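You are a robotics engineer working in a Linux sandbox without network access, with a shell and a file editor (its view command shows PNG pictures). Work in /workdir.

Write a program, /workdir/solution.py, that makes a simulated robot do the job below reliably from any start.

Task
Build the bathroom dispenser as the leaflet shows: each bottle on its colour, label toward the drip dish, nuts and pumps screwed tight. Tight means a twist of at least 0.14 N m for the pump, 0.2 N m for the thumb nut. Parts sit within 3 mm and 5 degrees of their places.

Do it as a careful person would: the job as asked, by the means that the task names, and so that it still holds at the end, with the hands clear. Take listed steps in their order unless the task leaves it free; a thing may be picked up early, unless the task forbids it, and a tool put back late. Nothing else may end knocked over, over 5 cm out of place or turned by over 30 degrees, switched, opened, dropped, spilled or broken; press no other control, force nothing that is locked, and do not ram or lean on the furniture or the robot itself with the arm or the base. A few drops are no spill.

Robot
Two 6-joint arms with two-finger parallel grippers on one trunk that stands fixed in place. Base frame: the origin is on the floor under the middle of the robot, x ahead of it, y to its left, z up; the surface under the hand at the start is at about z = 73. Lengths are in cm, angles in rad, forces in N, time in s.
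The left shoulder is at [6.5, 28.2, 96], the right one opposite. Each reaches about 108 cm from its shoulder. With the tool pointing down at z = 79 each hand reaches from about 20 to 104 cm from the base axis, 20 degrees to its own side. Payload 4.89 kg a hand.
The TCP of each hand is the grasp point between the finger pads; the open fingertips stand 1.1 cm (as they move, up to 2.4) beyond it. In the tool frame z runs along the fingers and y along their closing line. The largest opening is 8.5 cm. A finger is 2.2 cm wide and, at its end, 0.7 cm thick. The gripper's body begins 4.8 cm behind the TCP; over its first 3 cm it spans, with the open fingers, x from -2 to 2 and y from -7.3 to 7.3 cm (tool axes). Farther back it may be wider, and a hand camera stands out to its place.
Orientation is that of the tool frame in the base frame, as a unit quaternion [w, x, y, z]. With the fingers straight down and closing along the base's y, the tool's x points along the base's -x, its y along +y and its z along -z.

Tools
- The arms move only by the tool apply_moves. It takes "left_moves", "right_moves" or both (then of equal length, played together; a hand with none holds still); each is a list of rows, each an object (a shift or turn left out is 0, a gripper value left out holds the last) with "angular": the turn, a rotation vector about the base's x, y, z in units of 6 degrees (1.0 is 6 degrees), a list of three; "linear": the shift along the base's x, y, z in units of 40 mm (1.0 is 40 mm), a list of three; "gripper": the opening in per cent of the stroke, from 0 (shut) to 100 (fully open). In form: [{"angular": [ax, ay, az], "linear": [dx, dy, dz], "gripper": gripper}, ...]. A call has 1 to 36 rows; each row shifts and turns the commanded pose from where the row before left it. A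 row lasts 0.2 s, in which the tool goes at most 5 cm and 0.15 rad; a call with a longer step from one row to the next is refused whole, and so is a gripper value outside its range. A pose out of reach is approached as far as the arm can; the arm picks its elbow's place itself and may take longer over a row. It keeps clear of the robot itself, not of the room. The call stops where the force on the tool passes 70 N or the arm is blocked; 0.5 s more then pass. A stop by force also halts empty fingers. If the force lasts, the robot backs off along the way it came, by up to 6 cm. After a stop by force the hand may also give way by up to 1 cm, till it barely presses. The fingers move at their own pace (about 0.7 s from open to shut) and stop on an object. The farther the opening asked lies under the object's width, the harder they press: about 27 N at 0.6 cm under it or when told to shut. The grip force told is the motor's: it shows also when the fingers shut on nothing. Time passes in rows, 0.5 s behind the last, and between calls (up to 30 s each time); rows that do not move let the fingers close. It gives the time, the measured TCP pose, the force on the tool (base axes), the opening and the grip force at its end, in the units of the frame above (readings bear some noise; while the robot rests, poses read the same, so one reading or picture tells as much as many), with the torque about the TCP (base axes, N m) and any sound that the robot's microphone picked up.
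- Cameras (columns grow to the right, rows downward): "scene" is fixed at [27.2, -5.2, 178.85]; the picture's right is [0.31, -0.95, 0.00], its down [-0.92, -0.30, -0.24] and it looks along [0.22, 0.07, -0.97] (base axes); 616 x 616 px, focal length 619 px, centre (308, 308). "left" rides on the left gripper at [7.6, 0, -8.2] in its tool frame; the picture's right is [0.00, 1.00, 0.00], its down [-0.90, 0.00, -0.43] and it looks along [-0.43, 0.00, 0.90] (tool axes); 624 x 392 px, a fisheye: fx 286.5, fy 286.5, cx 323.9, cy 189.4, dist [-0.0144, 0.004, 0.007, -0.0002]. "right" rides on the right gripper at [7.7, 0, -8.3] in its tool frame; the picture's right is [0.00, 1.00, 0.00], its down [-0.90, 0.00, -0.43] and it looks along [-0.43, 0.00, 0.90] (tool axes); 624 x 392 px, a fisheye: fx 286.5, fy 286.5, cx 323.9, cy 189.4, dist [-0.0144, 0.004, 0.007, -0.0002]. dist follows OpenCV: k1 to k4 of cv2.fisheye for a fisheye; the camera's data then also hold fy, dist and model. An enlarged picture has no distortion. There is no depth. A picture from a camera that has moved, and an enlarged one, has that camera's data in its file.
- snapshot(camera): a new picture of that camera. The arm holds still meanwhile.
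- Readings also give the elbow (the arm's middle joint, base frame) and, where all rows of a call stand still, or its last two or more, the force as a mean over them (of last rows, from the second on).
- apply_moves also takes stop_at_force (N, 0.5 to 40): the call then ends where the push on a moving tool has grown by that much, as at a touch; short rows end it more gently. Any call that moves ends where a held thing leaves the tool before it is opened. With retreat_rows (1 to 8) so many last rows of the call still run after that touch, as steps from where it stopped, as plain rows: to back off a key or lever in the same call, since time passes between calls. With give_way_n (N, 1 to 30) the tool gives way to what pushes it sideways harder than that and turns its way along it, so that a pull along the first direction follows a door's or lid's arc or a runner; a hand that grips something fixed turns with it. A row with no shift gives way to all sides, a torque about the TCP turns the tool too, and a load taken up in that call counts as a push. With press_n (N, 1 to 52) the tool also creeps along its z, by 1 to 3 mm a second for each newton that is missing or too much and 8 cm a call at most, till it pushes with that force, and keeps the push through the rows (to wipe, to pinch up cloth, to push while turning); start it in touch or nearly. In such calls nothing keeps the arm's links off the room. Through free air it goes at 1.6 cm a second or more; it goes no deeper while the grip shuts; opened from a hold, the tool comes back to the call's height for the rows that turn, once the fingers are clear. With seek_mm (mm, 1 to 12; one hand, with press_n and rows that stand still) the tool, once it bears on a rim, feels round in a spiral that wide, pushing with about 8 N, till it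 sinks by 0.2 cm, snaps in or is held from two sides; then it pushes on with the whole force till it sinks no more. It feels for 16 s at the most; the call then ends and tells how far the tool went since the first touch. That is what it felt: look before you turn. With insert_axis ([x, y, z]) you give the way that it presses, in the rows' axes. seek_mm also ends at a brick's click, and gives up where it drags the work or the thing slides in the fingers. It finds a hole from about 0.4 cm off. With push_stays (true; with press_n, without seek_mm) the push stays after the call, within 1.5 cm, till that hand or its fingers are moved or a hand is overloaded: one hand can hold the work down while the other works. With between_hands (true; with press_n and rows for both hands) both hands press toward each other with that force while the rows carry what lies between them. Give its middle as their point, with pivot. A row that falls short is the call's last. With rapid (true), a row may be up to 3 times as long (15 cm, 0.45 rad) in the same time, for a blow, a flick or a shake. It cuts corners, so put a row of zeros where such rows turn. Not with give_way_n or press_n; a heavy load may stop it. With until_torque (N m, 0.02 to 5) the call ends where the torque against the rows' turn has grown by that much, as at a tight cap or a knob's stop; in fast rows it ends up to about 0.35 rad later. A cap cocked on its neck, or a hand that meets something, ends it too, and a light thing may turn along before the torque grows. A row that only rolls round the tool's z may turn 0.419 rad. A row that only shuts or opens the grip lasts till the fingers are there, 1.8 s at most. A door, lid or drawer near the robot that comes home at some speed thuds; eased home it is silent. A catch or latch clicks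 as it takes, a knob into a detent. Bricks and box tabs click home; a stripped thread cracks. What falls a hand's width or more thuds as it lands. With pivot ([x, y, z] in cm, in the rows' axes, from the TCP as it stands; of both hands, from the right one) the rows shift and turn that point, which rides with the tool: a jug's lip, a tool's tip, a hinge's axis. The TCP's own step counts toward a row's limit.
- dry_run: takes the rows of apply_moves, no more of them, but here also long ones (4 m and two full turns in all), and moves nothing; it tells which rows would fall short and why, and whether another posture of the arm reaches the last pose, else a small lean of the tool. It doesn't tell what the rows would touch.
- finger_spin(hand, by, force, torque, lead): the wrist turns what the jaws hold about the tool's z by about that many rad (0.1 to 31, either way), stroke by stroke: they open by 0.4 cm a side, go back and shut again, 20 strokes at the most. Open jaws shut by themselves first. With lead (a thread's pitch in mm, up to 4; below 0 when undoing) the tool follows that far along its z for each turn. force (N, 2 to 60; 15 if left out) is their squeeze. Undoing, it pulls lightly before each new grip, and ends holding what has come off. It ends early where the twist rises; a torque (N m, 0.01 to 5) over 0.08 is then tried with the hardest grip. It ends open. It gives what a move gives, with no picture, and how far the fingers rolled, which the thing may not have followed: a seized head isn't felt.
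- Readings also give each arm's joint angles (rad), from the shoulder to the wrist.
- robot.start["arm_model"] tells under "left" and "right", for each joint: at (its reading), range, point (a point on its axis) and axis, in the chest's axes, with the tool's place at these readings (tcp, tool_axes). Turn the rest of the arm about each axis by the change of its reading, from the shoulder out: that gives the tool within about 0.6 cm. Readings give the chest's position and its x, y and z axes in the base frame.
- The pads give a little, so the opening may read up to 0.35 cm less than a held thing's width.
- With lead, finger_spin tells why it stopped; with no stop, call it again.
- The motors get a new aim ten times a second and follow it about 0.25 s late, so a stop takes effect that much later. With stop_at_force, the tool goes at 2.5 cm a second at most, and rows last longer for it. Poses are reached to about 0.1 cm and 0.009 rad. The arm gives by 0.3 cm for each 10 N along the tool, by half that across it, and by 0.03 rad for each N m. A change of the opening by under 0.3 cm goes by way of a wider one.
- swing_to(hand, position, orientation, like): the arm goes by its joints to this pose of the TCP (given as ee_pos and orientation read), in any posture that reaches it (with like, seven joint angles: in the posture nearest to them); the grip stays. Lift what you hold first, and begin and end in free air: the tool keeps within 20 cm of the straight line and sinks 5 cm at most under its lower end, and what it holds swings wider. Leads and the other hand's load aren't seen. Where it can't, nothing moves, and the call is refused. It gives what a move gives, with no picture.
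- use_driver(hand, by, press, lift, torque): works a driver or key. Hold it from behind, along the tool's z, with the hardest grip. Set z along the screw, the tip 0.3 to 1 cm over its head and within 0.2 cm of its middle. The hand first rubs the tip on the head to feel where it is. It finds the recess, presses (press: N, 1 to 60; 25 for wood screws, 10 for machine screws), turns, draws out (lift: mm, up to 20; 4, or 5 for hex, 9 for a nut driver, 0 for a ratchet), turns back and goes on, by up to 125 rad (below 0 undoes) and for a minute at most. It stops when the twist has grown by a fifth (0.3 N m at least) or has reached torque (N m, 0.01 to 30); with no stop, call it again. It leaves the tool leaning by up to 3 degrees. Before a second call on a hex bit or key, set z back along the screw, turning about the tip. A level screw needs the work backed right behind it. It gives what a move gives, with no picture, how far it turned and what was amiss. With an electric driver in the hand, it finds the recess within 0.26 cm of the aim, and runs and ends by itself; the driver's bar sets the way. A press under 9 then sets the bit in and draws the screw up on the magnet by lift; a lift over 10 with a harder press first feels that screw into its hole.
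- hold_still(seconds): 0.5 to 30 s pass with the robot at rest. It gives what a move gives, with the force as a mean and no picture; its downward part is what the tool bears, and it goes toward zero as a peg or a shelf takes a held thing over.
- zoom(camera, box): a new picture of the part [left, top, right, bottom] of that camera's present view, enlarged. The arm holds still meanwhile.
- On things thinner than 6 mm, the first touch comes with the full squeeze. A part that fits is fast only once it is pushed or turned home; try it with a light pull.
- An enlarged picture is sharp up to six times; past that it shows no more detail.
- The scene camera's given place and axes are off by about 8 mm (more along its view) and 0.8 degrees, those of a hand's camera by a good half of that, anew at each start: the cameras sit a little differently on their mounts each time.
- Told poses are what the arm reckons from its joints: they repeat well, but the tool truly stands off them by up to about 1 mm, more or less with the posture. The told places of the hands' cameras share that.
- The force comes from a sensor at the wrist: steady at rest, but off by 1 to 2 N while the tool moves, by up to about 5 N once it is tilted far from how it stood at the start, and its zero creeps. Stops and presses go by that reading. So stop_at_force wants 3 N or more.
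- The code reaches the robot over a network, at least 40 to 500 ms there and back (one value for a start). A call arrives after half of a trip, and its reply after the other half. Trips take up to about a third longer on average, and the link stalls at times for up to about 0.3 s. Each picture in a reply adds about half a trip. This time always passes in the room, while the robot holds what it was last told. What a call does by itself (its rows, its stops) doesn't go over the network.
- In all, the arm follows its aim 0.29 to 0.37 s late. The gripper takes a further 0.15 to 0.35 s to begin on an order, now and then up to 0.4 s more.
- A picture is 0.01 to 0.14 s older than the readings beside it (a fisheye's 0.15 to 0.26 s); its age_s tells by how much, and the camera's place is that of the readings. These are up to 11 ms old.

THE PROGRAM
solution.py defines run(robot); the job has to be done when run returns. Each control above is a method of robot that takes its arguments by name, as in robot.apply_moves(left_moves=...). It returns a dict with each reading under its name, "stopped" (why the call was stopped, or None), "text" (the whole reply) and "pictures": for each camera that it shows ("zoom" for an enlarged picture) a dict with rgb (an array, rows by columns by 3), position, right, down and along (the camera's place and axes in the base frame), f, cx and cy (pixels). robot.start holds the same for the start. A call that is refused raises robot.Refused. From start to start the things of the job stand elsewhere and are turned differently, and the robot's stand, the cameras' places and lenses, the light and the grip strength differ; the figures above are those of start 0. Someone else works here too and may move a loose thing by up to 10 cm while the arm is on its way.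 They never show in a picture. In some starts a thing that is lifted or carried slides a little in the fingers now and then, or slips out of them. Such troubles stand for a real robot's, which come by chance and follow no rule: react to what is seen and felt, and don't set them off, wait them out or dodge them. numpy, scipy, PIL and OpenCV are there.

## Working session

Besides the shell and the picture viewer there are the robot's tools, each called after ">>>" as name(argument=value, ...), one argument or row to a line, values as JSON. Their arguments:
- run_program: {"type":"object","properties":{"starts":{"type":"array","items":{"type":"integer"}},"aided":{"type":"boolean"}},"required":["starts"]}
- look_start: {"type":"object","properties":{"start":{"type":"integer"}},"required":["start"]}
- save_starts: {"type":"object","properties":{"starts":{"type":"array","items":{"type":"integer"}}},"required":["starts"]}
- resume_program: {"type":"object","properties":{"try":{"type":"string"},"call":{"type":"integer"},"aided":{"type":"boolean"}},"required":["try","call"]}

Start 0 reads:
clock: 0.0
left_ee_pos: [55.02, 30.53, 104.28]
left_orientation: [0.0, 0.0, 1.0, 0.0]
left_contact_force: [0.0, 0.0, 0.0]
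left_torque: [0.0, 0.0, 0.0]
left_opening: 8.53
left_grip_force: 0.0
left_joint angles: [-0.04, 0.016, 0.0, 1.813, 1.829, 1.571, -0.04]
left_elbow: [6.7, 41.3, 138.51]
right_ee_pos: [51.18, -22.88, 103.21]
right_orientation: [-0.001, 0.001, 1.0, -0.001]
right_contact_force: [0.0, 0.0, 0.0]
right_torque: [0.0, 0.0, 0.0]
right_opening: 8.53
right_grip_force: 0.0
right_joint angles: [0.124, -0.009, 0.0, 1.866, 1.855, 1.571, 0.126]
right_elbow: [5.49, -41.42, 138.51]
chest position: [-0.01, 0.01, 96.0]
chest axes: [[1.0, 0.0, 0.0], [0.0, 1.0, 0.0], [0.0, 0.0, 1.0]]
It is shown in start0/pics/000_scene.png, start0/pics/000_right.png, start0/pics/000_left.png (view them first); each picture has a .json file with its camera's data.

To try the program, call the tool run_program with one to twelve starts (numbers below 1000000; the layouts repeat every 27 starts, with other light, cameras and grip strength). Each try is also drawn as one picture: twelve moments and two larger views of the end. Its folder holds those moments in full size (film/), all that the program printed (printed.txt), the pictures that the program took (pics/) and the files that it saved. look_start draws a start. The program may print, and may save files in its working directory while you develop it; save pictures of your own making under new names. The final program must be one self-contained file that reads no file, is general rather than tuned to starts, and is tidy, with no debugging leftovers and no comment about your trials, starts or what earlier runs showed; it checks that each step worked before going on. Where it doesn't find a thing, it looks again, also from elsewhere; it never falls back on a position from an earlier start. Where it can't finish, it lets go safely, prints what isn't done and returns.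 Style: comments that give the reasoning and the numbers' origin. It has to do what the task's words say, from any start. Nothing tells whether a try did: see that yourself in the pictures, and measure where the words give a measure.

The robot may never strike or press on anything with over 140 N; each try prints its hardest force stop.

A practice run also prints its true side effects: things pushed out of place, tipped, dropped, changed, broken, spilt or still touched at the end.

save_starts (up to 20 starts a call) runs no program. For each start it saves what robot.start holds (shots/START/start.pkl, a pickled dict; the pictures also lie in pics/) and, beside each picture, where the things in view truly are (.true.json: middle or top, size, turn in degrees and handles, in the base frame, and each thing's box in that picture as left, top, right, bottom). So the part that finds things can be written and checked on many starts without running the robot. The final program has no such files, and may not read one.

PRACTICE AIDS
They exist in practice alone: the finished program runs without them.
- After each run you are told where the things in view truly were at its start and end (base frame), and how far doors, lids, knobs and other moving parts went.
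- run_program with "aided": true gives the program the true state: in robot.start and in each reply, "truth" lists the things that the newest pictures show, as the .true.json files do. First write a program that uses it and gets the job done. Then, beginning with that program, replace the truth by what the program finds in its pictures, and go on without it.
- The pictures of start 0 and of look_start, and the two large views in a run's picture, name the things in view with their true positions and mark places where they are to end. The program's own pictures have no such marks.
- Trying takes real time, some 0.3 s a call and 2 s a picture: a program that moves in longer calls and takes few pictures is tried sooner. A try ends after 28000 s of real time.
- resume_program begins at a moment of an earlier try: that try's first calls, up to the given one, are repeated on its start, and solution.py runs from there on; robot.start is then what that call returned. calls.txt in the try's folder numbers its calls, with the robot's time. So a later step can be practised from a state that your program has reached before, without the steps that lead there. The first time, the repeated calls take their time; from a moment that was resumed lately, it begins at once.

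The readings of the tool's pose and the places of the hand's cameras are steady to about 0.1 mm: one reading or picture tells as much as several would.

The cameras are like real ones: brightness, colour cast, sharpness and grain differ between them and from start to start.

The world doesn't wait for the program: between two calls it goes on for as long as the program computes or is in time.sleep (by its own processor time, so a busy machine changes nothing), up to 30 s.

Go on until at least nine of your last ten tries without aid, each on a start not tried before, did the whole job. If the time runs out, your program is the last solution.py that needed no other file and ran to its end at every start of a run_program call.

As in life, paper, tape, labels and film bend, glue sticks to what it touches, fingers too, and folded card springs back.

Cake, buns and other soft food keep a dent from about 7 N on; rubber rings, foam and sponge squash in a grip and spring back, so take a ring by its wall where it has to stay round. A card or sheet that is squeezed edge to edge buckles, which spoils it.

```bash
cd /workdir; ls -laR . | head -50; cat start0/pics/*.json; nproc; python3 -V
```

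```text
.:
total 16
drwxr-xr-x  4 agent agent 4096 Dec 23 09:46 .
drwxr-xr-x 22 root  root  4096 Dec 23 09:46 ..
drwxr-xr-x  2 agent agent 4096 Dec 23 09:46 pics
drwxr-xr-x  3 agent agent 4096 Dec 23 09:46 start0

./pics:
total 8
drwxr-xr-x 2 agent agent 4096 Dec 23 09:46 .
drwxr-xr-x 4 agent agent 4096 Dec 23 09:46 ..

./start0:
total 12
drwxr-xr-x 3 agent agent 4096 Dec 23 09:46 .
drwxr-xr-x 4 agent agent 4096 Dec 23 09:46 ..
drwxr-xr-x 2 agent agent 4096 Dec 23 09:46 pics

./start0/pics:
total 1240
drwxr-xr-x 2 agent agent   4096 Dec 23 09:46 .
drwxr-xr-x 3 agent agent   4096 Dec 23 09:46 ..
-rw-r--r-- 1 agent agent    269 Jan  1  1970 000_left.json
-rw-r--r-- 1 agent agent 326319 Jan  1  1970 000_left.png
-rw-r--r-- 1 agent agent    270 Jan  1  1970 000_right.json
-rw-r--r-- 1 agent agent 364434 Jan  1  1970 000_right.png
-rw-r--r-- 1 agent agent    194 Jan  1  1970 000_scene.json
-rw-r--r-- 1 agent agent 556082 Jan  1  1970 000_scene.png
{"position": [47.36, 30.62, 112.48], "right": [0.0001, 1.0, -0.0004], "down": [0.9027, 0.0002, 0.4302], "along": [0.4302, -0.0005, -0.9027], "f": 286.5, "cx": 323.9, "cy": 189.4, "fy": 286.5, "dist": [-0.0144, 0.004, 0.007, -0.0002], "model": "fisheye", "age_s": 0.207}{"position": [43.44, -22.89, 111.5], "right": [0.0016, 1.0, -0.0009], "down": [0.9029, -0.0011, 0.4298], "along": [0.4298, -0.0015, -0.9029], "f": 286.5, "cx": 323.9, "cy": 189.4, "fy": 286.5, "dist": [-0.0144, 0.004, 0.007, -0.0002], "model": "fisheye", "age_s": 0.223}{"position": [27.2, -5.2, 178.85], "right": [0.3074, -0.9516, 0.0], "down": [-0.9247, -0.2987, -0.2361], "along": [0.2246, 0.0726, -0.9717], "f": 619.2, "cx": 308.0, "cy": 308.0, "age_s": 0.096}2
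Python 3.13.15
```

View /workdir/start0/pics/000_scene.png

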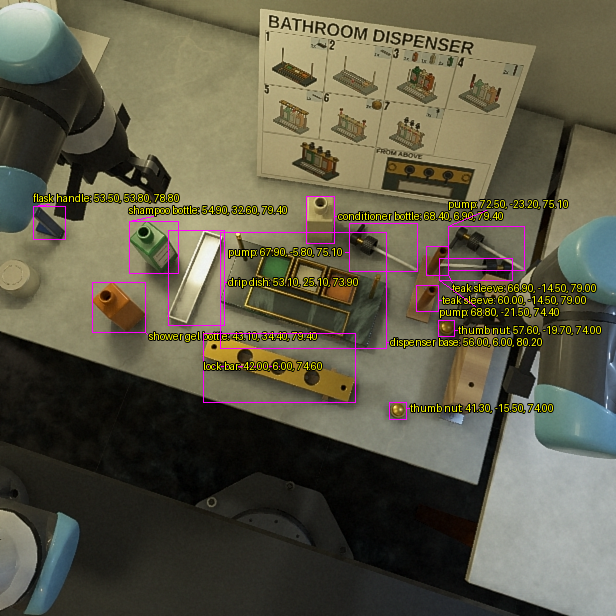

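View /workdir/start0/pics/000_right.png

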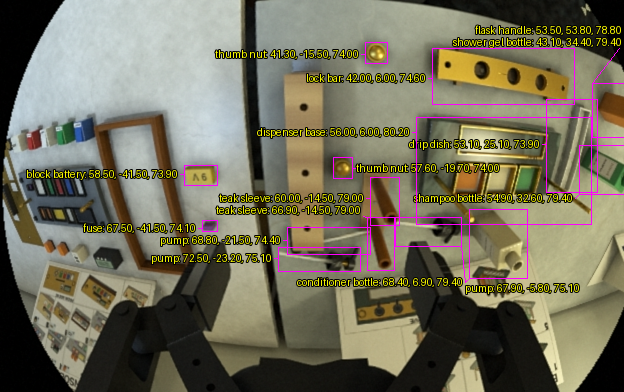

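View /workdir/start0/pics/000_left.png

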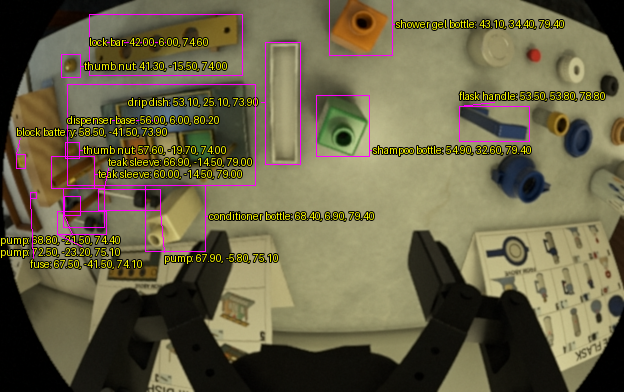

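```bash
cd /workdir; cat > solution.py <<'E'
def run(robot):
    s=robot.start
    for k,v in s.items():
        if k!='pictures': print(k, v)
    for b in [(250,0,550,220),(255,20,405,120),(385,35,535,135),(255,85,405,185),(370,105,520,205),(210,215,400,405),(340,180,540,380),(80,190,240,350),(380,300,520,440)]:
        r=robot.zoom(camera='scene',box=list(b))
        print(r['text'])
E
```

```text
(no output)
```

>>> run_program(
  starts=[0],
  aided=true,
)

```text
start 0: the program ran to its end; ended at 1 s after 9 calls; force stops 0; side effects: none; picture: runs/001_start0/film.png
truly, at the start (base frame, cm): shampoo bottle middle [54.9, 32.6, 79.4], turned -21.0 degrees; conditioner bottle middle [68.4, 6.9, 79.4], turned 16.0 degrees; shower gel bottle middle [43.1, 34.4, 79.4], turned -117.0 degrees; teak sleeve middle [60.0, -14.5, 79.0], turned 90.0 degrees; teak sleeve middle [66.9, -14.5, 79.0], turned 90.0 degrees; drip dish middle [53.1, 25.1, 73.9], turned 178.0 degrees; lock bar middle [42.0, 6.0, 74.6], turned -90.0 degrees; thumb nut middle [41.3, -15.5, 74.0], turned -67.0 degrees; thumb nut middle [57.6, -19.7, 74.0], turned 17.0 degrees; pump middle [68.8, -21.5, 74.4], turned 16.0 degrees; pump middle [72.5, -23.2, 75.1], turned 113.0 degrees; pump middle [67.9, -5.8, 75.1], turned -148.0 degrees; flask handle middle [53.5, 53.8, 78.8], turned -90.0 degrees; block battery middle [58.5, -41.5, 73.9], turned -90.0 degrees; fuse middle [67.5, -41.5, 74.1], turned -90.0 degrees; dispenser base middle [56.0, 6.0, 80.2], turned -90.0 degrees
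truly, at the end (base frame, cm): shampoo bottle middle [54.9, 32.6, 79.4], turned -21.0 degrees; conditioner bottle middle [68.4, 6.9, 79.4], turned 16.0 degrees; shower gel bottle middle [43.1, 34.4, 79.4], turned -117.0 degrees; teak sleeve middle [60.0, -14.5, 79.0], turned 90.0 degrees; teak sleeve middle [66.9, -14.5, 79.0], turned 90.0 degrees; drip dish middle [53.1, 25.1, 73.9], turned 178.0 degrees; lock bar middle [42.0, 6.0, 74.6], turned -90.0 degrees; thumb nut middle [41.3, -15.5, 74.0], turned -67.0 degrees; thumb nut middle [57.6, -19.7, 74.0], turned 17.0 degrees; pump middle [68.8, -21.5, 74.4], turned 16.0 degrees; pump middle [72.5, -23.2, 75.1], turned 113.0 degrees; pump middle [67.9, -5.8, 75.1], turned -148.0 degrees; flask handle middle [53.5, 53.8, 78.8], turned -90.0 degrees; block battery middle [58.5, -41.5, 73.9], turned -90.0 degrees; fuse middle [67.5, -41.5, 74.1], turned -90.0 degrees; dispenser base middle [56.0, 6.0, 80.2], turned -90.0 degrees
 13.3], 'yaw': -148.0, 'tilt': 100, 'foot_top_z': [72.0, 78.3]}, {'name': 'flask handle', 'centre': [53.5, 53.8, 78.8], 'size': [5.0, 1.8, 11.7], 'yaw': -90.0, 'tilt': 0, 'foot_top_z': [73.0, 84.7]}, {'name': 'block battery', 'centre': [58.5, -41.5, 73.9], 'size': [4.6, 2.6, 1.8], 'yaw': -90.0, 'tilt': 0, 'foot_top_z': [73.0, 74.7]}, {'name': 'fuse', 'centre': [67.5, -41.5, 74.1], 'size': [1.9, 0.9, 2.3], 'yaw': -90.0, 'tilt': 0, 'foot_top_z': [73.0, 75.3]}, {'name': 'dispenser base', 'centre': [56.0, 6.0, 80.2], 'size': [27.0, 12.0, 14.4], 'yaw': -90.0, 'tilt': 0, 'foot_top_z': [73.0, 87.4]}]
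arm_model {'left': {'at': [-0.03979, 0.01484, 0.0, 1.81392, 1.82841, 1.57027, -0.03927], 'range': [[-2.96706, 2.96706], [-1.65806, 1.95477], [0.0, 0.0], [0.03491, 2.86234], [-1.15192, 4.76475], [-2.96706, 2.96706], [-3.05433, 3.05433]], 'point': [[6.0, 42.0, 0.0], [6.55, 28.21, 0.0], [6.55, 28.21, 0.0], [6.66, 41.33, 42.5], [44.53, 42.83, 32.49], [45.04, 30.14, 32.49], [55.03, 30.54, 22.49]], 'axis': [[0.0, 0.0, -1.0], [-0.0398, 0.9992, 0.0], [0.0, 0.0, 0.0], [-0.0398, 0.9992, 0.0], [0.0398, -0.9992, 0.0], [0.9992, 0.0398, -0.0003], [0.0003, 0.0006, 1.0]], 'slides': [False, False, False, False, False, False, False], 'tcp': [55.02, 30.53, 8.28], 'tool_axes': [[-1.0, -0.0004, 0.0003], [-0.0004, 1.0, -0.0006], [-0.0003, -0.0006, -1.0]]}, 'right': {'at': [0.12427, -0.00925, 0.0, 1.86628, 1.85598, 1.57149, 0.12514], 'range': [[-2.96706, 2.96706], [-1.65806, 1.95477], [0.0, 0.0], [0.03491, 2.86234], [-1.15192, 4.76475], [-2.96706, 2.96706], [-3.05433, 3.05433]], 'point': [[6.0, -42.0, 0.0], [4.29, -28.31, 0.0], [4.29, -28.31, 0.0], [5.52, -41.35, 42.5], [42.84, -36.69, 31.43], [41.27, -24.09, 31.43], [51.18, -22.86, 21.42]], 'axis': [[0.0, 0.0, 1.0], [-0.1239, 0.9923, 0.0], [0.0, 0.0, 0.0], [-0.1239, 0.9923, 0.0], [0.1239, -0.9923, 0.0], [-0.9923, -0.1239, 0.0011], [-0.001, -0.0009, -1.0]], 'slides': [False, False, False, False, False, False, False], 'tcp': [51.16, -22.87, 7.21], 'tool_axes': [[-1.0, 0.0009, 0.001], [0.0009, 1.0, -0.0009], [-0.001, -0.0009, -1.0]]}}
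2.05 times; it has an f, cx and cy of its own
4.11 times; it has an f, cx and cy of its own
4.11 times; it has an f, cx and cy of its own
4.11 times; it has an f, cx and cy of its own
4.11 times; it has an f, cx and cy of its own
3.24 times; it has an f, cx and cy of its own
3.08 times; it has an f, cx and cy of its own
3.85 times; it has an f, cx and cy of its own
4.40 times; it has an f, cx and cy of its own
```

>>> save_starts(
  starts=[0,1,2,3,4,5,6,7,8,9,10,11,12,13],
)

```text
shots/0: start.pkl, pics/000_scene.true.json, pics/000_right.true.json, pics/000_left.true.json
shots/1: start.pkl, pics/000_scene.true.json, pics/000_right.true.json, pics/000_left.true.json
shots/2: start.pkl, pics/000_scene.true.json, pics/000_right.true.json, pics/000_left.true.json
shots/3: start.pkl, pics/000_scene.true.json, pics/000_right.true.json, pics/000_left.true.json
shots/4: start.pkl, pics/000_scene.true.json, pics/000_right.true.json, pics/000_left.true.json
shots/5: start.pkl, pics/000_scene.true.json, pics/000_right.true.json, pics/000_left.true.json
shots/6: start.pkl, pics/000_scene.true.json, pics/000_right.true.json, pics/000_left.true.json
shots/7: start.pkl, pics/000_scene.true.json, pics/000_right.true.json, pics/000_left.true.json
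shots/8: start.pkl, pics/000_scene.true.json, pics/000_right.true.json, pics/000_left.true.json
shots/9: start.pkl, pics/000_scene.true.json, pics/000_right.true.json, pics/000_left.true.json
shots/10: start.pkl, pics/000_scene.true.json, pics/000_right.true.json, pics/000_left.true.json
shots/11: start.pkl, pics/000_scene.true.json, pics/000_right.true.json, pics/000_left.true.json
shots/12: start.pkl, pics/000_scene.true.json, pics/000_right.true.json, pics/000_left.true.json
shots/13: start.pkl, pics/000_scene.true.json, pics/000_right.true.json, pics/000_left.true.json
```

```bash
cd /workdir; ls -R runs/001_start0; cat runs/001_start0/printed.txt | cut -c1-5000; cat runs/001_start0/calls.txt; cat shots/0/pics/000_scene.true.json
```

```text
runs/001_start0:
calls.txt
film
film.png
pics
printed.txt
solution.py

runs/001_start0/film:
00_0s.png
01_0s.png
02_0s.png
03_0s.png
04_0s.png
05_0s.png
06_1s.png
07_1s.png
08_1s.png
09_1s.png
10_1s.png
11_1s.png

runs/001_start0/pics:
000_left.json
000_left.png
000_right.json
000_right.png
000_scene.json
000_scene.png
001_zoom.json
001_zoom.png
002_zoom.json
002_zoom.png
003_zoom.json
003_zoom.png
004_zoom.json
004_zoom.png
005_zoom.json
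005_zoom.png
006_zoom.json
006_zoom.png
007_zoom.json
007_zoom.png
008_zoom.json
008_zoom.png
009_zoom.json
009_zoom.png
stopped None
text clock: 0.0
left_ee_pos: [55.02, 30.53, 104.28]
left_orientation: [0.0, 0.0, 1.0, 0.0]
left_contact_force: [0.0, 0.0, 0.0]
left_torque: [0.0, 0.0, 0.0]
left_opening: 8.53
left_grip_force: 0.0
left_joint angles: [-0.04, 0.016, 0.0, 1.813, 1.829, 1.571, -0.04]
left_elbow: [6.7, 41.3, 138.51]
right_ee_pos: [51.18, -22.88, 103.21]
right_orientation: [-0.001, 0.001, 1.0, -0.001]
right_contact_force: [0.0, 0.0, 0.0]
right_torque: [0.0, 0.0, 0.0]
right_opening: 8.53
right_grip_force: 0.0
right_joint angles: [0.124, -0.009, 0.0, 1.866, 1.855, 1.571, 0.126]
right_elbow: [5.49, -41.42, 138.51]
chest position: [-0.01, 0.01, 96.0]
chest axes: [[1.0, 0.0, 0.0], [0.0, 1.0, 0.0], [0.0, 0.0, 1.0]]
clock 0.0
left_ee_pos [55.02, 30.53, 104.28]
left_orientation [0.0, 0.0, 1.0, 0.0]
left_contact_force [0.0, 0.0, 0.0]
left_torque [0.0, 0.0, 0.0]
left_opening 8.53
left_grip_force 0.0
left_joint angles [-0.04, 0.016, 0.0, 1.813, 1.829, 1.571, -0.04]
left_elbow [6.7, 41.3, 138.51]
right_ee_pos [51.18, -22.88, 103.21]
right_orientation [-0.001, 0.001, 1.0, -0.001]
right_contact_force [0.0, 0.0, 0.0]
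right_torque [0.0, 0.0, 0.0]
right_opening 8.53
right_grip_force 0.0
right_joint angles [0.124, -0.009, 0.0, 1.866, 1.855, 1.571, 0.126]
right_elbow [5.49, -41.42, 138.51]
chest position [-0.01, 0.01, 96.0]
chest axes [[1.0, 0.0, 0.0], [0.0, 1.0, 0.0], [0.0, 0.0, 1.0]]
truth [{'name': 'shampoo bottle', 'centre': [54.9, 32.6, 79.4], 'size': [4.6, 4.6, 12.8], 'yaw': -21.0, 'tilt': 0, 'foot_top_z': [73.0, 85.8]}, {'name': 'conditioner bottle', 'centre': [68.4, 6.9, 79.4], 'size': [4.6, 4.6, 12.8], 'yaw': 16.0, 'tilt': 0, 'foot_top_z': [73.0, 85.8]}, {'name': 'shower gel bottle', 'centre': [43.1, 34.4, 79.4], 'size': [4.6, 4.6, 12.8], 'yaw': -117.0, 'tilt': 0, 'foot_top_z': [73.0, 85.8]}, {'name': 'teak sleeve', 'centre': [60.0, -14.5, 79.0], 'size': [1.8, 1.7, 10.5], 'yaw': 90.0, 'tilt': 0, 'foot_top_z': [73.8, 84.3]}, {'name': 'teak sleeve', 'centre': [66.9, -14.5, 79.0], 'size': [1.8, 1.7, 10.5], 'yaw': 90.0, 'tilt': 0, 'foot_top_z': [73.8, 84.3]}, {'name': 'drip dish', 'centre': [53.1, 25.1, 73.9], 'size': [17.0, 3.6, 1.8], 'yaw': 178.0, 'tilt': 0, 'foot_top_z': [73.0, 74.8]}, {'name': 'lock bar', 'centre': [42.0, 6.0, 74.6], 'size': [26.0, 4.2, 0.8], 'yaw': -90.0, 'tilt': 0, 'foot_top_z': [74.2, 75.0]}, {'name': 'thumb nut', 'centre': [41.3, -15.5, 74.0], 'size': [2.7, 2.7, 2.0], 'yaw': -67.0, 'tilt': 0, 'foot_top_z': [73.0, 75.0]}, {'name': 'thumb nut', 'centre': [57.6, -19.7, 74.0], 'size': [2.7, 2.7, 2.0], 'yaw': 17.0, 'tilt': 0, 'foot_top_z': [73.0, 75.0]}, {'name': 'pump', 'centre': [68.8, -21.5, 74.4], 'size': [3.3, 5.0, 13.3], 'yaw': 16.0, 'tilt': 90, 'foot_top_z': [71.8, 76.9]}, {'name': 'pump', 'centre': [72.5, -23.2, 75.1], 'size': [3.3, 5.0, 13.3], 'yaw': 113.0, 'tilt': 100, 'foot_top_z': [72.0, 78.3]}, {'name': 'pump', 'centre': [67.9, -5.8, 75.1], 'size': [3.3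, 5.0, 13.3], 'yaw': -148.0, 'tilt': 100, 'foot_top_z': [72.0, 78.3]}, {'name': 'flask handle', 'centre': [53.5, 53.8, 78.8], 'size': [5.0, 1.8, 11.7], 'yaw': -90.0, 'tilt': 0, 'foot_top_z': [73.0, 84.7]}, {'name': 'block battery', 'centre': [58.5, -41.5, 73.9], 'size': [4.6, 2.6, 1.8], 'yaw': -90.0, 'tilt': 0, 'foot_top_z': [73.0, 74.7]}, {'name': 'fuse', 'centre': [67.5, -41.5, 74.1], 'size': [1.9, 0.9, 2.3], 'yaw': -90.0, 'tilt': 0, 'foot_top_z': [73.0, 75.3]}, {'name': 'dispenser base', 'centre': [56.0, 6.0, 80.2], 'size': [27.0, 12.0, 14.4], 'yaw': -90.0, 'tilt': 0, 'foot_top_z': [73.0, 87.4]}]
arm_model {'left': {'at': [-0.03979, 0.01484, 0.0, 1.81392, 1.82841, 1.57027, -0.03927], 'range': [[-2.96706, 2.96706], [-1.65806, 1.95477], [0.0, 0.0], [0.03491, 2.86234], [-1.15192, 4.76475], [-2.96706, 2.96706], [-3.05433, 3.05433]], 'point': [[6.0, 42.0, 0.0], [6.55, 28.21, 0.0], [6.55, 28.21, 0.0], [6.66, 41.33, 42.5], [44.53, 42.83, 32.49], [45.04, 30.14, 32.49], [55.03, 30.54, 22.49]], 'axis': [[0.0, 0.0, -1.0], [-0.0398, 0.9992, 0.0], [0.0, 0.0, 0.0], [-0.0398, 0.9992, 0.0], [0.0398, -0.9992, 0.0], [0.9992, 0.0398, -0.0003], [0.0003, 0.0006, 1.0]], 'slides': [False, False, False, False, False, False, False], 'tcp': [55.02, 30.53, 8.28], 'tool_axes': [[-1.0, -0.0004, 0.0003], [-0.0004, 1.0, -0.0006], [-0.0003, -0.0006, -1.0]]}, 'right': {'at': [0.12427, -0.00925, 0.0, 1.86628, 1.85598, 1.57149, 0.12514], 'range': [[-2.96706, 2.96706], [-1.65806, 1.95477], [0.0, 0.0], [0.03491, 2.86234], [-1.15192, 4.76475], [-2.96706, 2.96706], [-3.05433, 3.05433]], 'point': [[6.0, -42.0, 0.0], [4.29, -28.31, 0.0], [4.29, -28.31, 0.0], [5.52, -41.35, 42.5], [42.84, -36.69, 31.43], [41.27, -24.09, 31.43], [51.18, -22.86, 21.42]], 'axis': [[0.0, 0.0, 1.0], [-0.1239, 0.9923, 0.0], [0.0, 0.0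, 0.0], [-0.1239, 0.9923, 0.0], [0.1239, -0.9923, 0.0], [-0.9923, -0.1239, 0.0011], [-0.001, -0.0009, -1.0]], 'slides': [False, False, False, False, False, False, False], 'tcp': [51.16, -22.87, 7.21], 'tool_axes': [[-1.0, 0.0009, 0.001], [0.0009, 1.0, -0.0009], [-0.001, -0.0009, -1.0]]}}
2.05 times; it has an f, cx and cy of its own
4.11 times; it has an f, cx and cy of its own
4.11 times; it has an f, cx and cy of its own
4.11 times; it has an f, cx and cy of its own
4.11 times; it has an f, cx and cy of its own
3.24 times; it has an f, cx and cy of its own
3.08 times; it has an f, cx and cy of its own
3.85 times; it has an f, cx and cy of its own
4.40 times; it has an f, cx and cy of its own
1 0.1 s zoom
2 0.2 s zoom
3 0.3 s zoom
4 0.4 s zoom
5 0.5 s zoom
6 0.6 s zoom
7 0.8 s zoom
8 0.9 s zoom
9 1.0 s zoom
{"time_s": 0.0, "things": [{"name": "shampoo bottle", "centre": [54.9, 32.6, 79.4], "size": [4.6, 4.6, 12.8], "yaw": -21.0, "tilt": 0, "foot_top_z": [73.0, 85.8], "box": [129, 221, 178, 273]}, {"name": "conditioner bottle", "centre": [68.4, 6.9, 79.4], "size": [4.6, 4.6, 12.8], "yaw": 16.0, "tilt": 0, "foot_top_z": [73.0, 85.8], "box": [306, 196, 334, 243]}, {"name": "shower gel bottle", "centre": [43.1, 34.4, 79.4], "size": [4.6, 4.6, 12.8], "yaw": -117.0, "tilt": 0, "foot_top_z": [73.0, 85.8], "box": [92, 282, 145, 332]}, {"name": "teak sleeve", "centre": [60.0, -14.5, 79.0], "size": [1.8, 1.7, 10.5], "yaw": 90.0, "tilt": 0, "foot_top_z": [73.8, 84.3], "box": [416, 285, 438, 311]}, {"name": "teak sleeve", "centre": [66.9, -14.5, 79.0], "size": [1.8, 1.7, 10.5], "yaw": 90.0, "tilt": 0, "foot_top_z": [73.8, 84.3], "box": [426, 246, 448, 275]}, {"name": "drip dish", "centre": [53.1, 25.1, 73.9], "size": [17.0, 3.6, 1.8], "yaw": 178.0, "tilt": 0, "foot_top_z": [73.0, 74.8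], "box": [168, 230, 224, 325]}, {"name": "lock bar", "centre": [42.0, 6.0, 74.6], "size": [26.0, 4.2, 0.8], "yaw": -90.0, "tilt": 0, "foot_top_z": [74.2, 75.0], "box": [203, 333, 355, 402]}, {"name": "thumb nut", "centre": [41.3, -15.5, 74.0], "size": [2.7, 2.7, 2.0], "yaw": -67.0, "tilt": 0, "foot_top_z": [73.0, 75.0], "box": [389, 402, 406, 419]}, {"name": "thumb nut", "centre": [57.6, -19.7, 74.0], "size": [2.7, 2.7, 2.0], "yaw": 17.0, "tilt": 0, "foot_top_z": [73.0, 75.0], "box": [438, 320, 454, 336]}, {"name": "pump", "centre": [68.8, -21.5, 74.4], "size": [3.3, 5.0, 13.3], "yaw": 16.0, "tilt": 90, "foot_top_z": [71.8, 76.9], "box": [439, 258, 512, 280]}, {"name": "pump", "centre": [72.5, -23.2, 75.1], "size": [3.3, 5.0, 13.3], "yaw": 113.0, "tilt": 100, "foot_top_z": [72.0, 78.3], "box": [448, 226, 524, 270]}, {"name": "pump", "centre": [67.9, -5.8, 75.1], "size": [3.3, 5.0, 13.3], "yaw": -148.0, "tilt": 100, "foot_top_z": [72.0, 78.3], "box": [349, 223, 417, 271]}, {"name": "flask handle", "centre": [53.5, 53.8, 78.8], "size": [5.0, 1.8, 11.7], "yaw": -90.0, "tilt": 0, "foot_top_z": [73.0, 84.7], "box": [33, 206, 65, 239]}, {"name": "block battery", "centre": [58.5, -41.5, 73.9], "size": [4.6, 2.6, 1.8], "yaw": -90.0, "tilt": 0, "foot_top_z": [73.0, 74.7]}, {"name": "fuse", "centre": [67.5, -41.5, 74.1], "size": [1.9, 0.9, 2.3], "yaw": -90.0, "tilt": 0, "foot_top_z": [73.0, 75.3]}, {"name": "dispenser base", "centre": [56.0, 6.0, 80.2], "size": [27.0, 12.0, 14.4], "yaw": -90.0, "tilt": 0, "foot_top_z": [73.0, 87.4], "box": [220, 232, 386, 348]}]}
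```

View /workdir/runs/001_start0/pics/001_zoom.png

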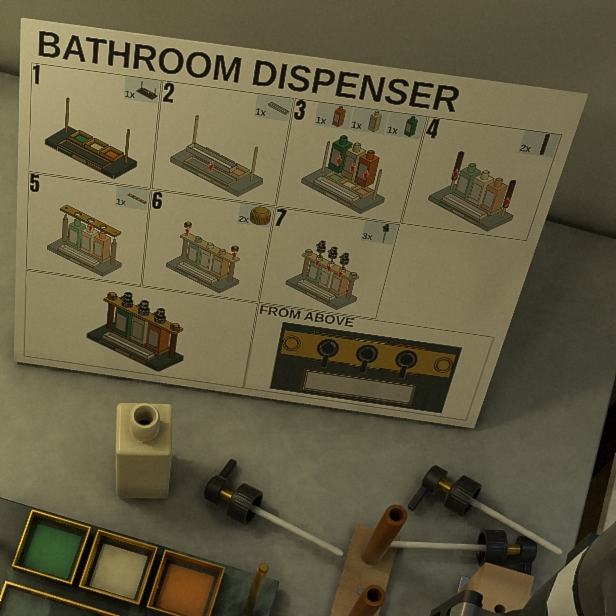

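View /workdir/runs/001_start0/pics/002_zoom.png

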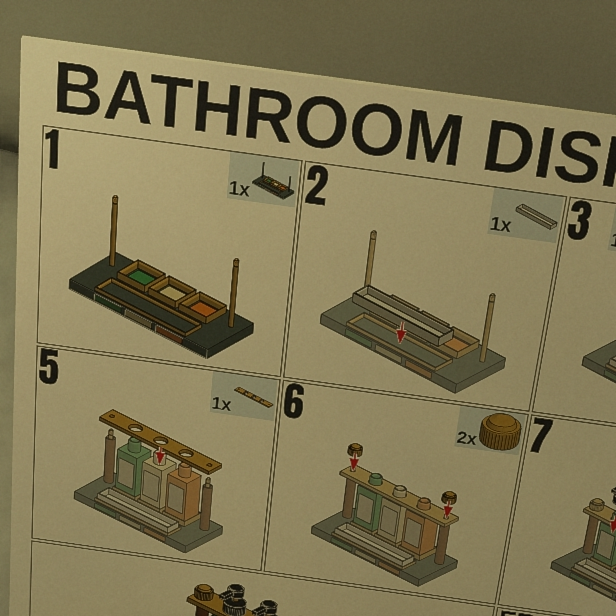

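View /workdir/runs/001_start0/pics/003_zoom.png

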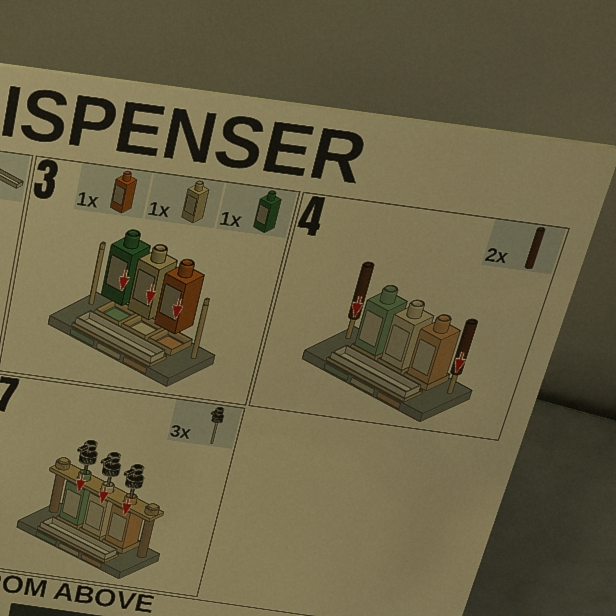

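View /workdir/runs/001_start0/pics/004_zoom.png

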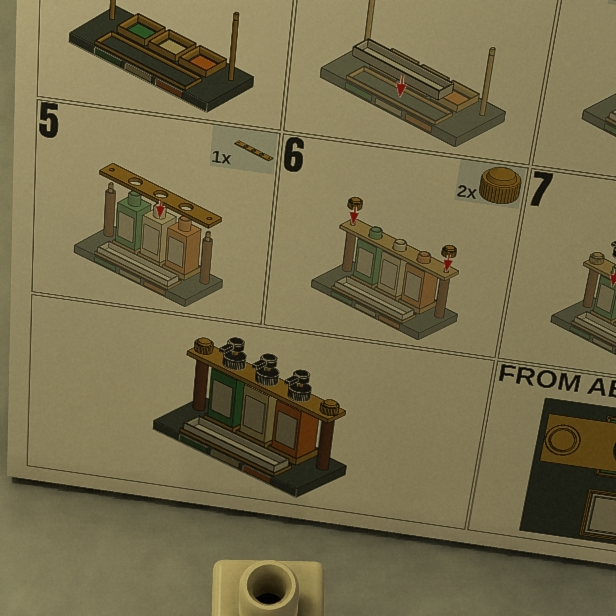

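View /workdir/runs/001_start0/pics/005_zoom.png

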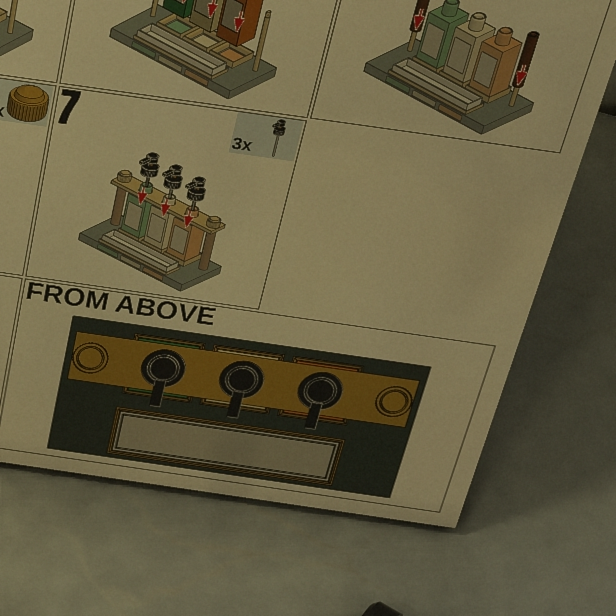

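View /workdir/runs/001_start0/pics/006_zoom.png

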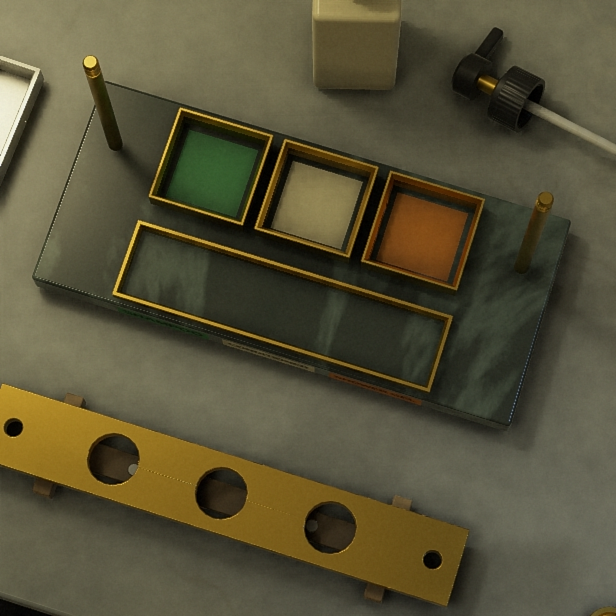

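View /workdir/runs/001_start0/pics/007_zoom.png

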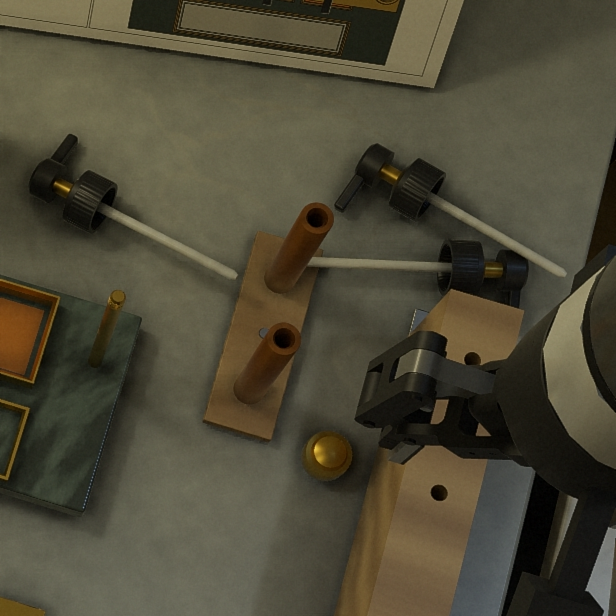

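View /workdir/runs/001_start0/pics/008_zoom.png

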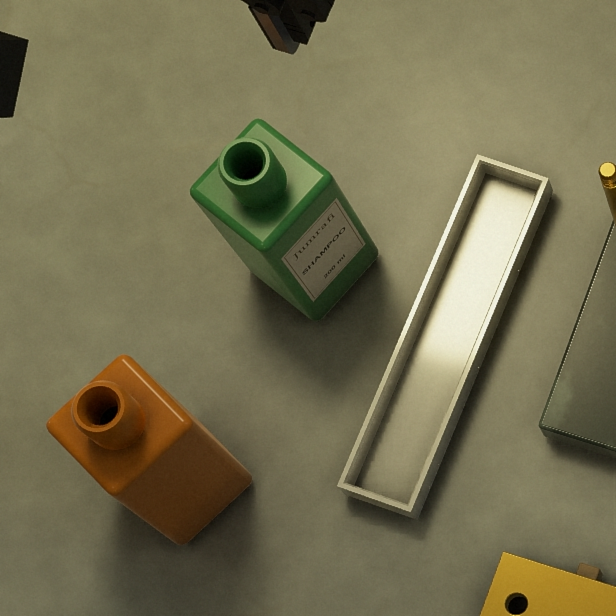

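View /workdir/runs/001_start0/film.png

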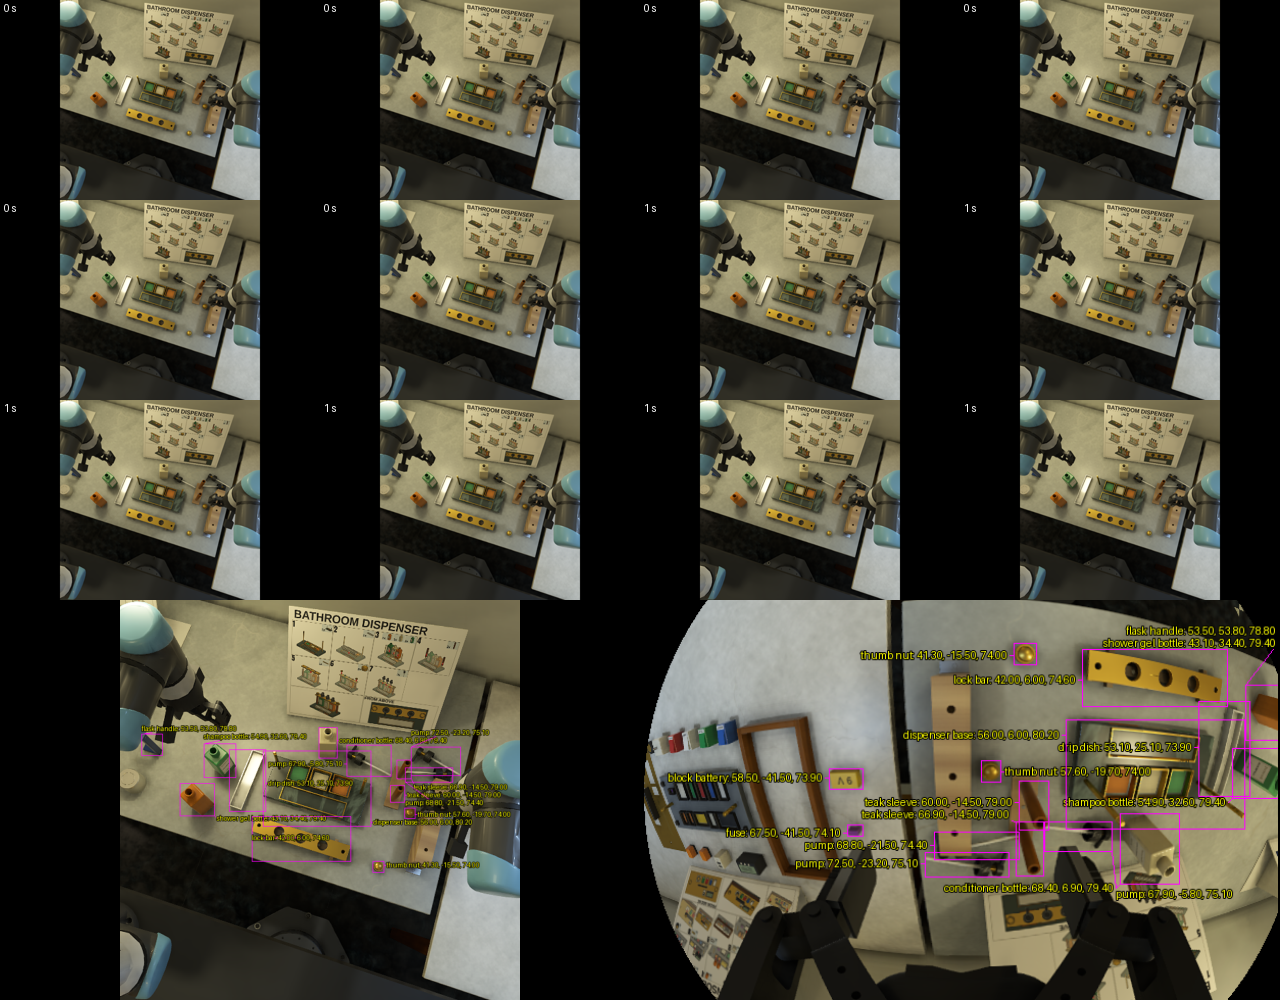

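>>> save_starts(
  starts=[14,15,16,17,18,19,20,21,22,23,24,25,26],
)

```text
shots/14: start.pkl, pics/000_scene.true.json, pics/000_right.true.json, pics/000_left.true.json
shots/15: start.pkl, pics/000_scene.true.json, pics/000_right.true.json, pics/000_left.true.json
shots/16: start.pkl, pics/000_scene.true.json, pics/000_right.true.json, pics/000_left.true.json
shots/17: start.pkl, pics/000_scene.true.json, pics/000_right.true.json, pics/000_left.true.json
shots/18: start.pkl, pics/000_scene.true.json, pics/000_right.true.json, pics/000_left.true.json
shots/19: start.pkl, pics/000_scene.true.json, pics/000_right.true.json, pics/000_left.true.json
shots/20: start.pkl, pics/000_scene.true.json, pics/000_right.true.json, pics/000_left.true.json
shots/21: start.pkl, pics/000_scene.true.json, pics/000_right.true.json, pics/000_left.true.json
shots/22: start.pkl, pics/000_scene.true.json, pics/000_right.true.json, pics/000_left.true.json
shots/23: start.pkl, pics/000_scene.true.json, pics/000_right.true.json, pics/000_left.true.json
shots/24: start.pkl, pics/000_scene.true.json, pics/000_right.true.json, pics/000_left.true.json
shots/25: start.pkl, pics/000_scene.true.json, pics/000_right.true.json, pics/000_left.true.json
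shots/26: start.pkl, pics/000_scene.true.json, pics/000_right.true.json, pics/000_left.true.json
```

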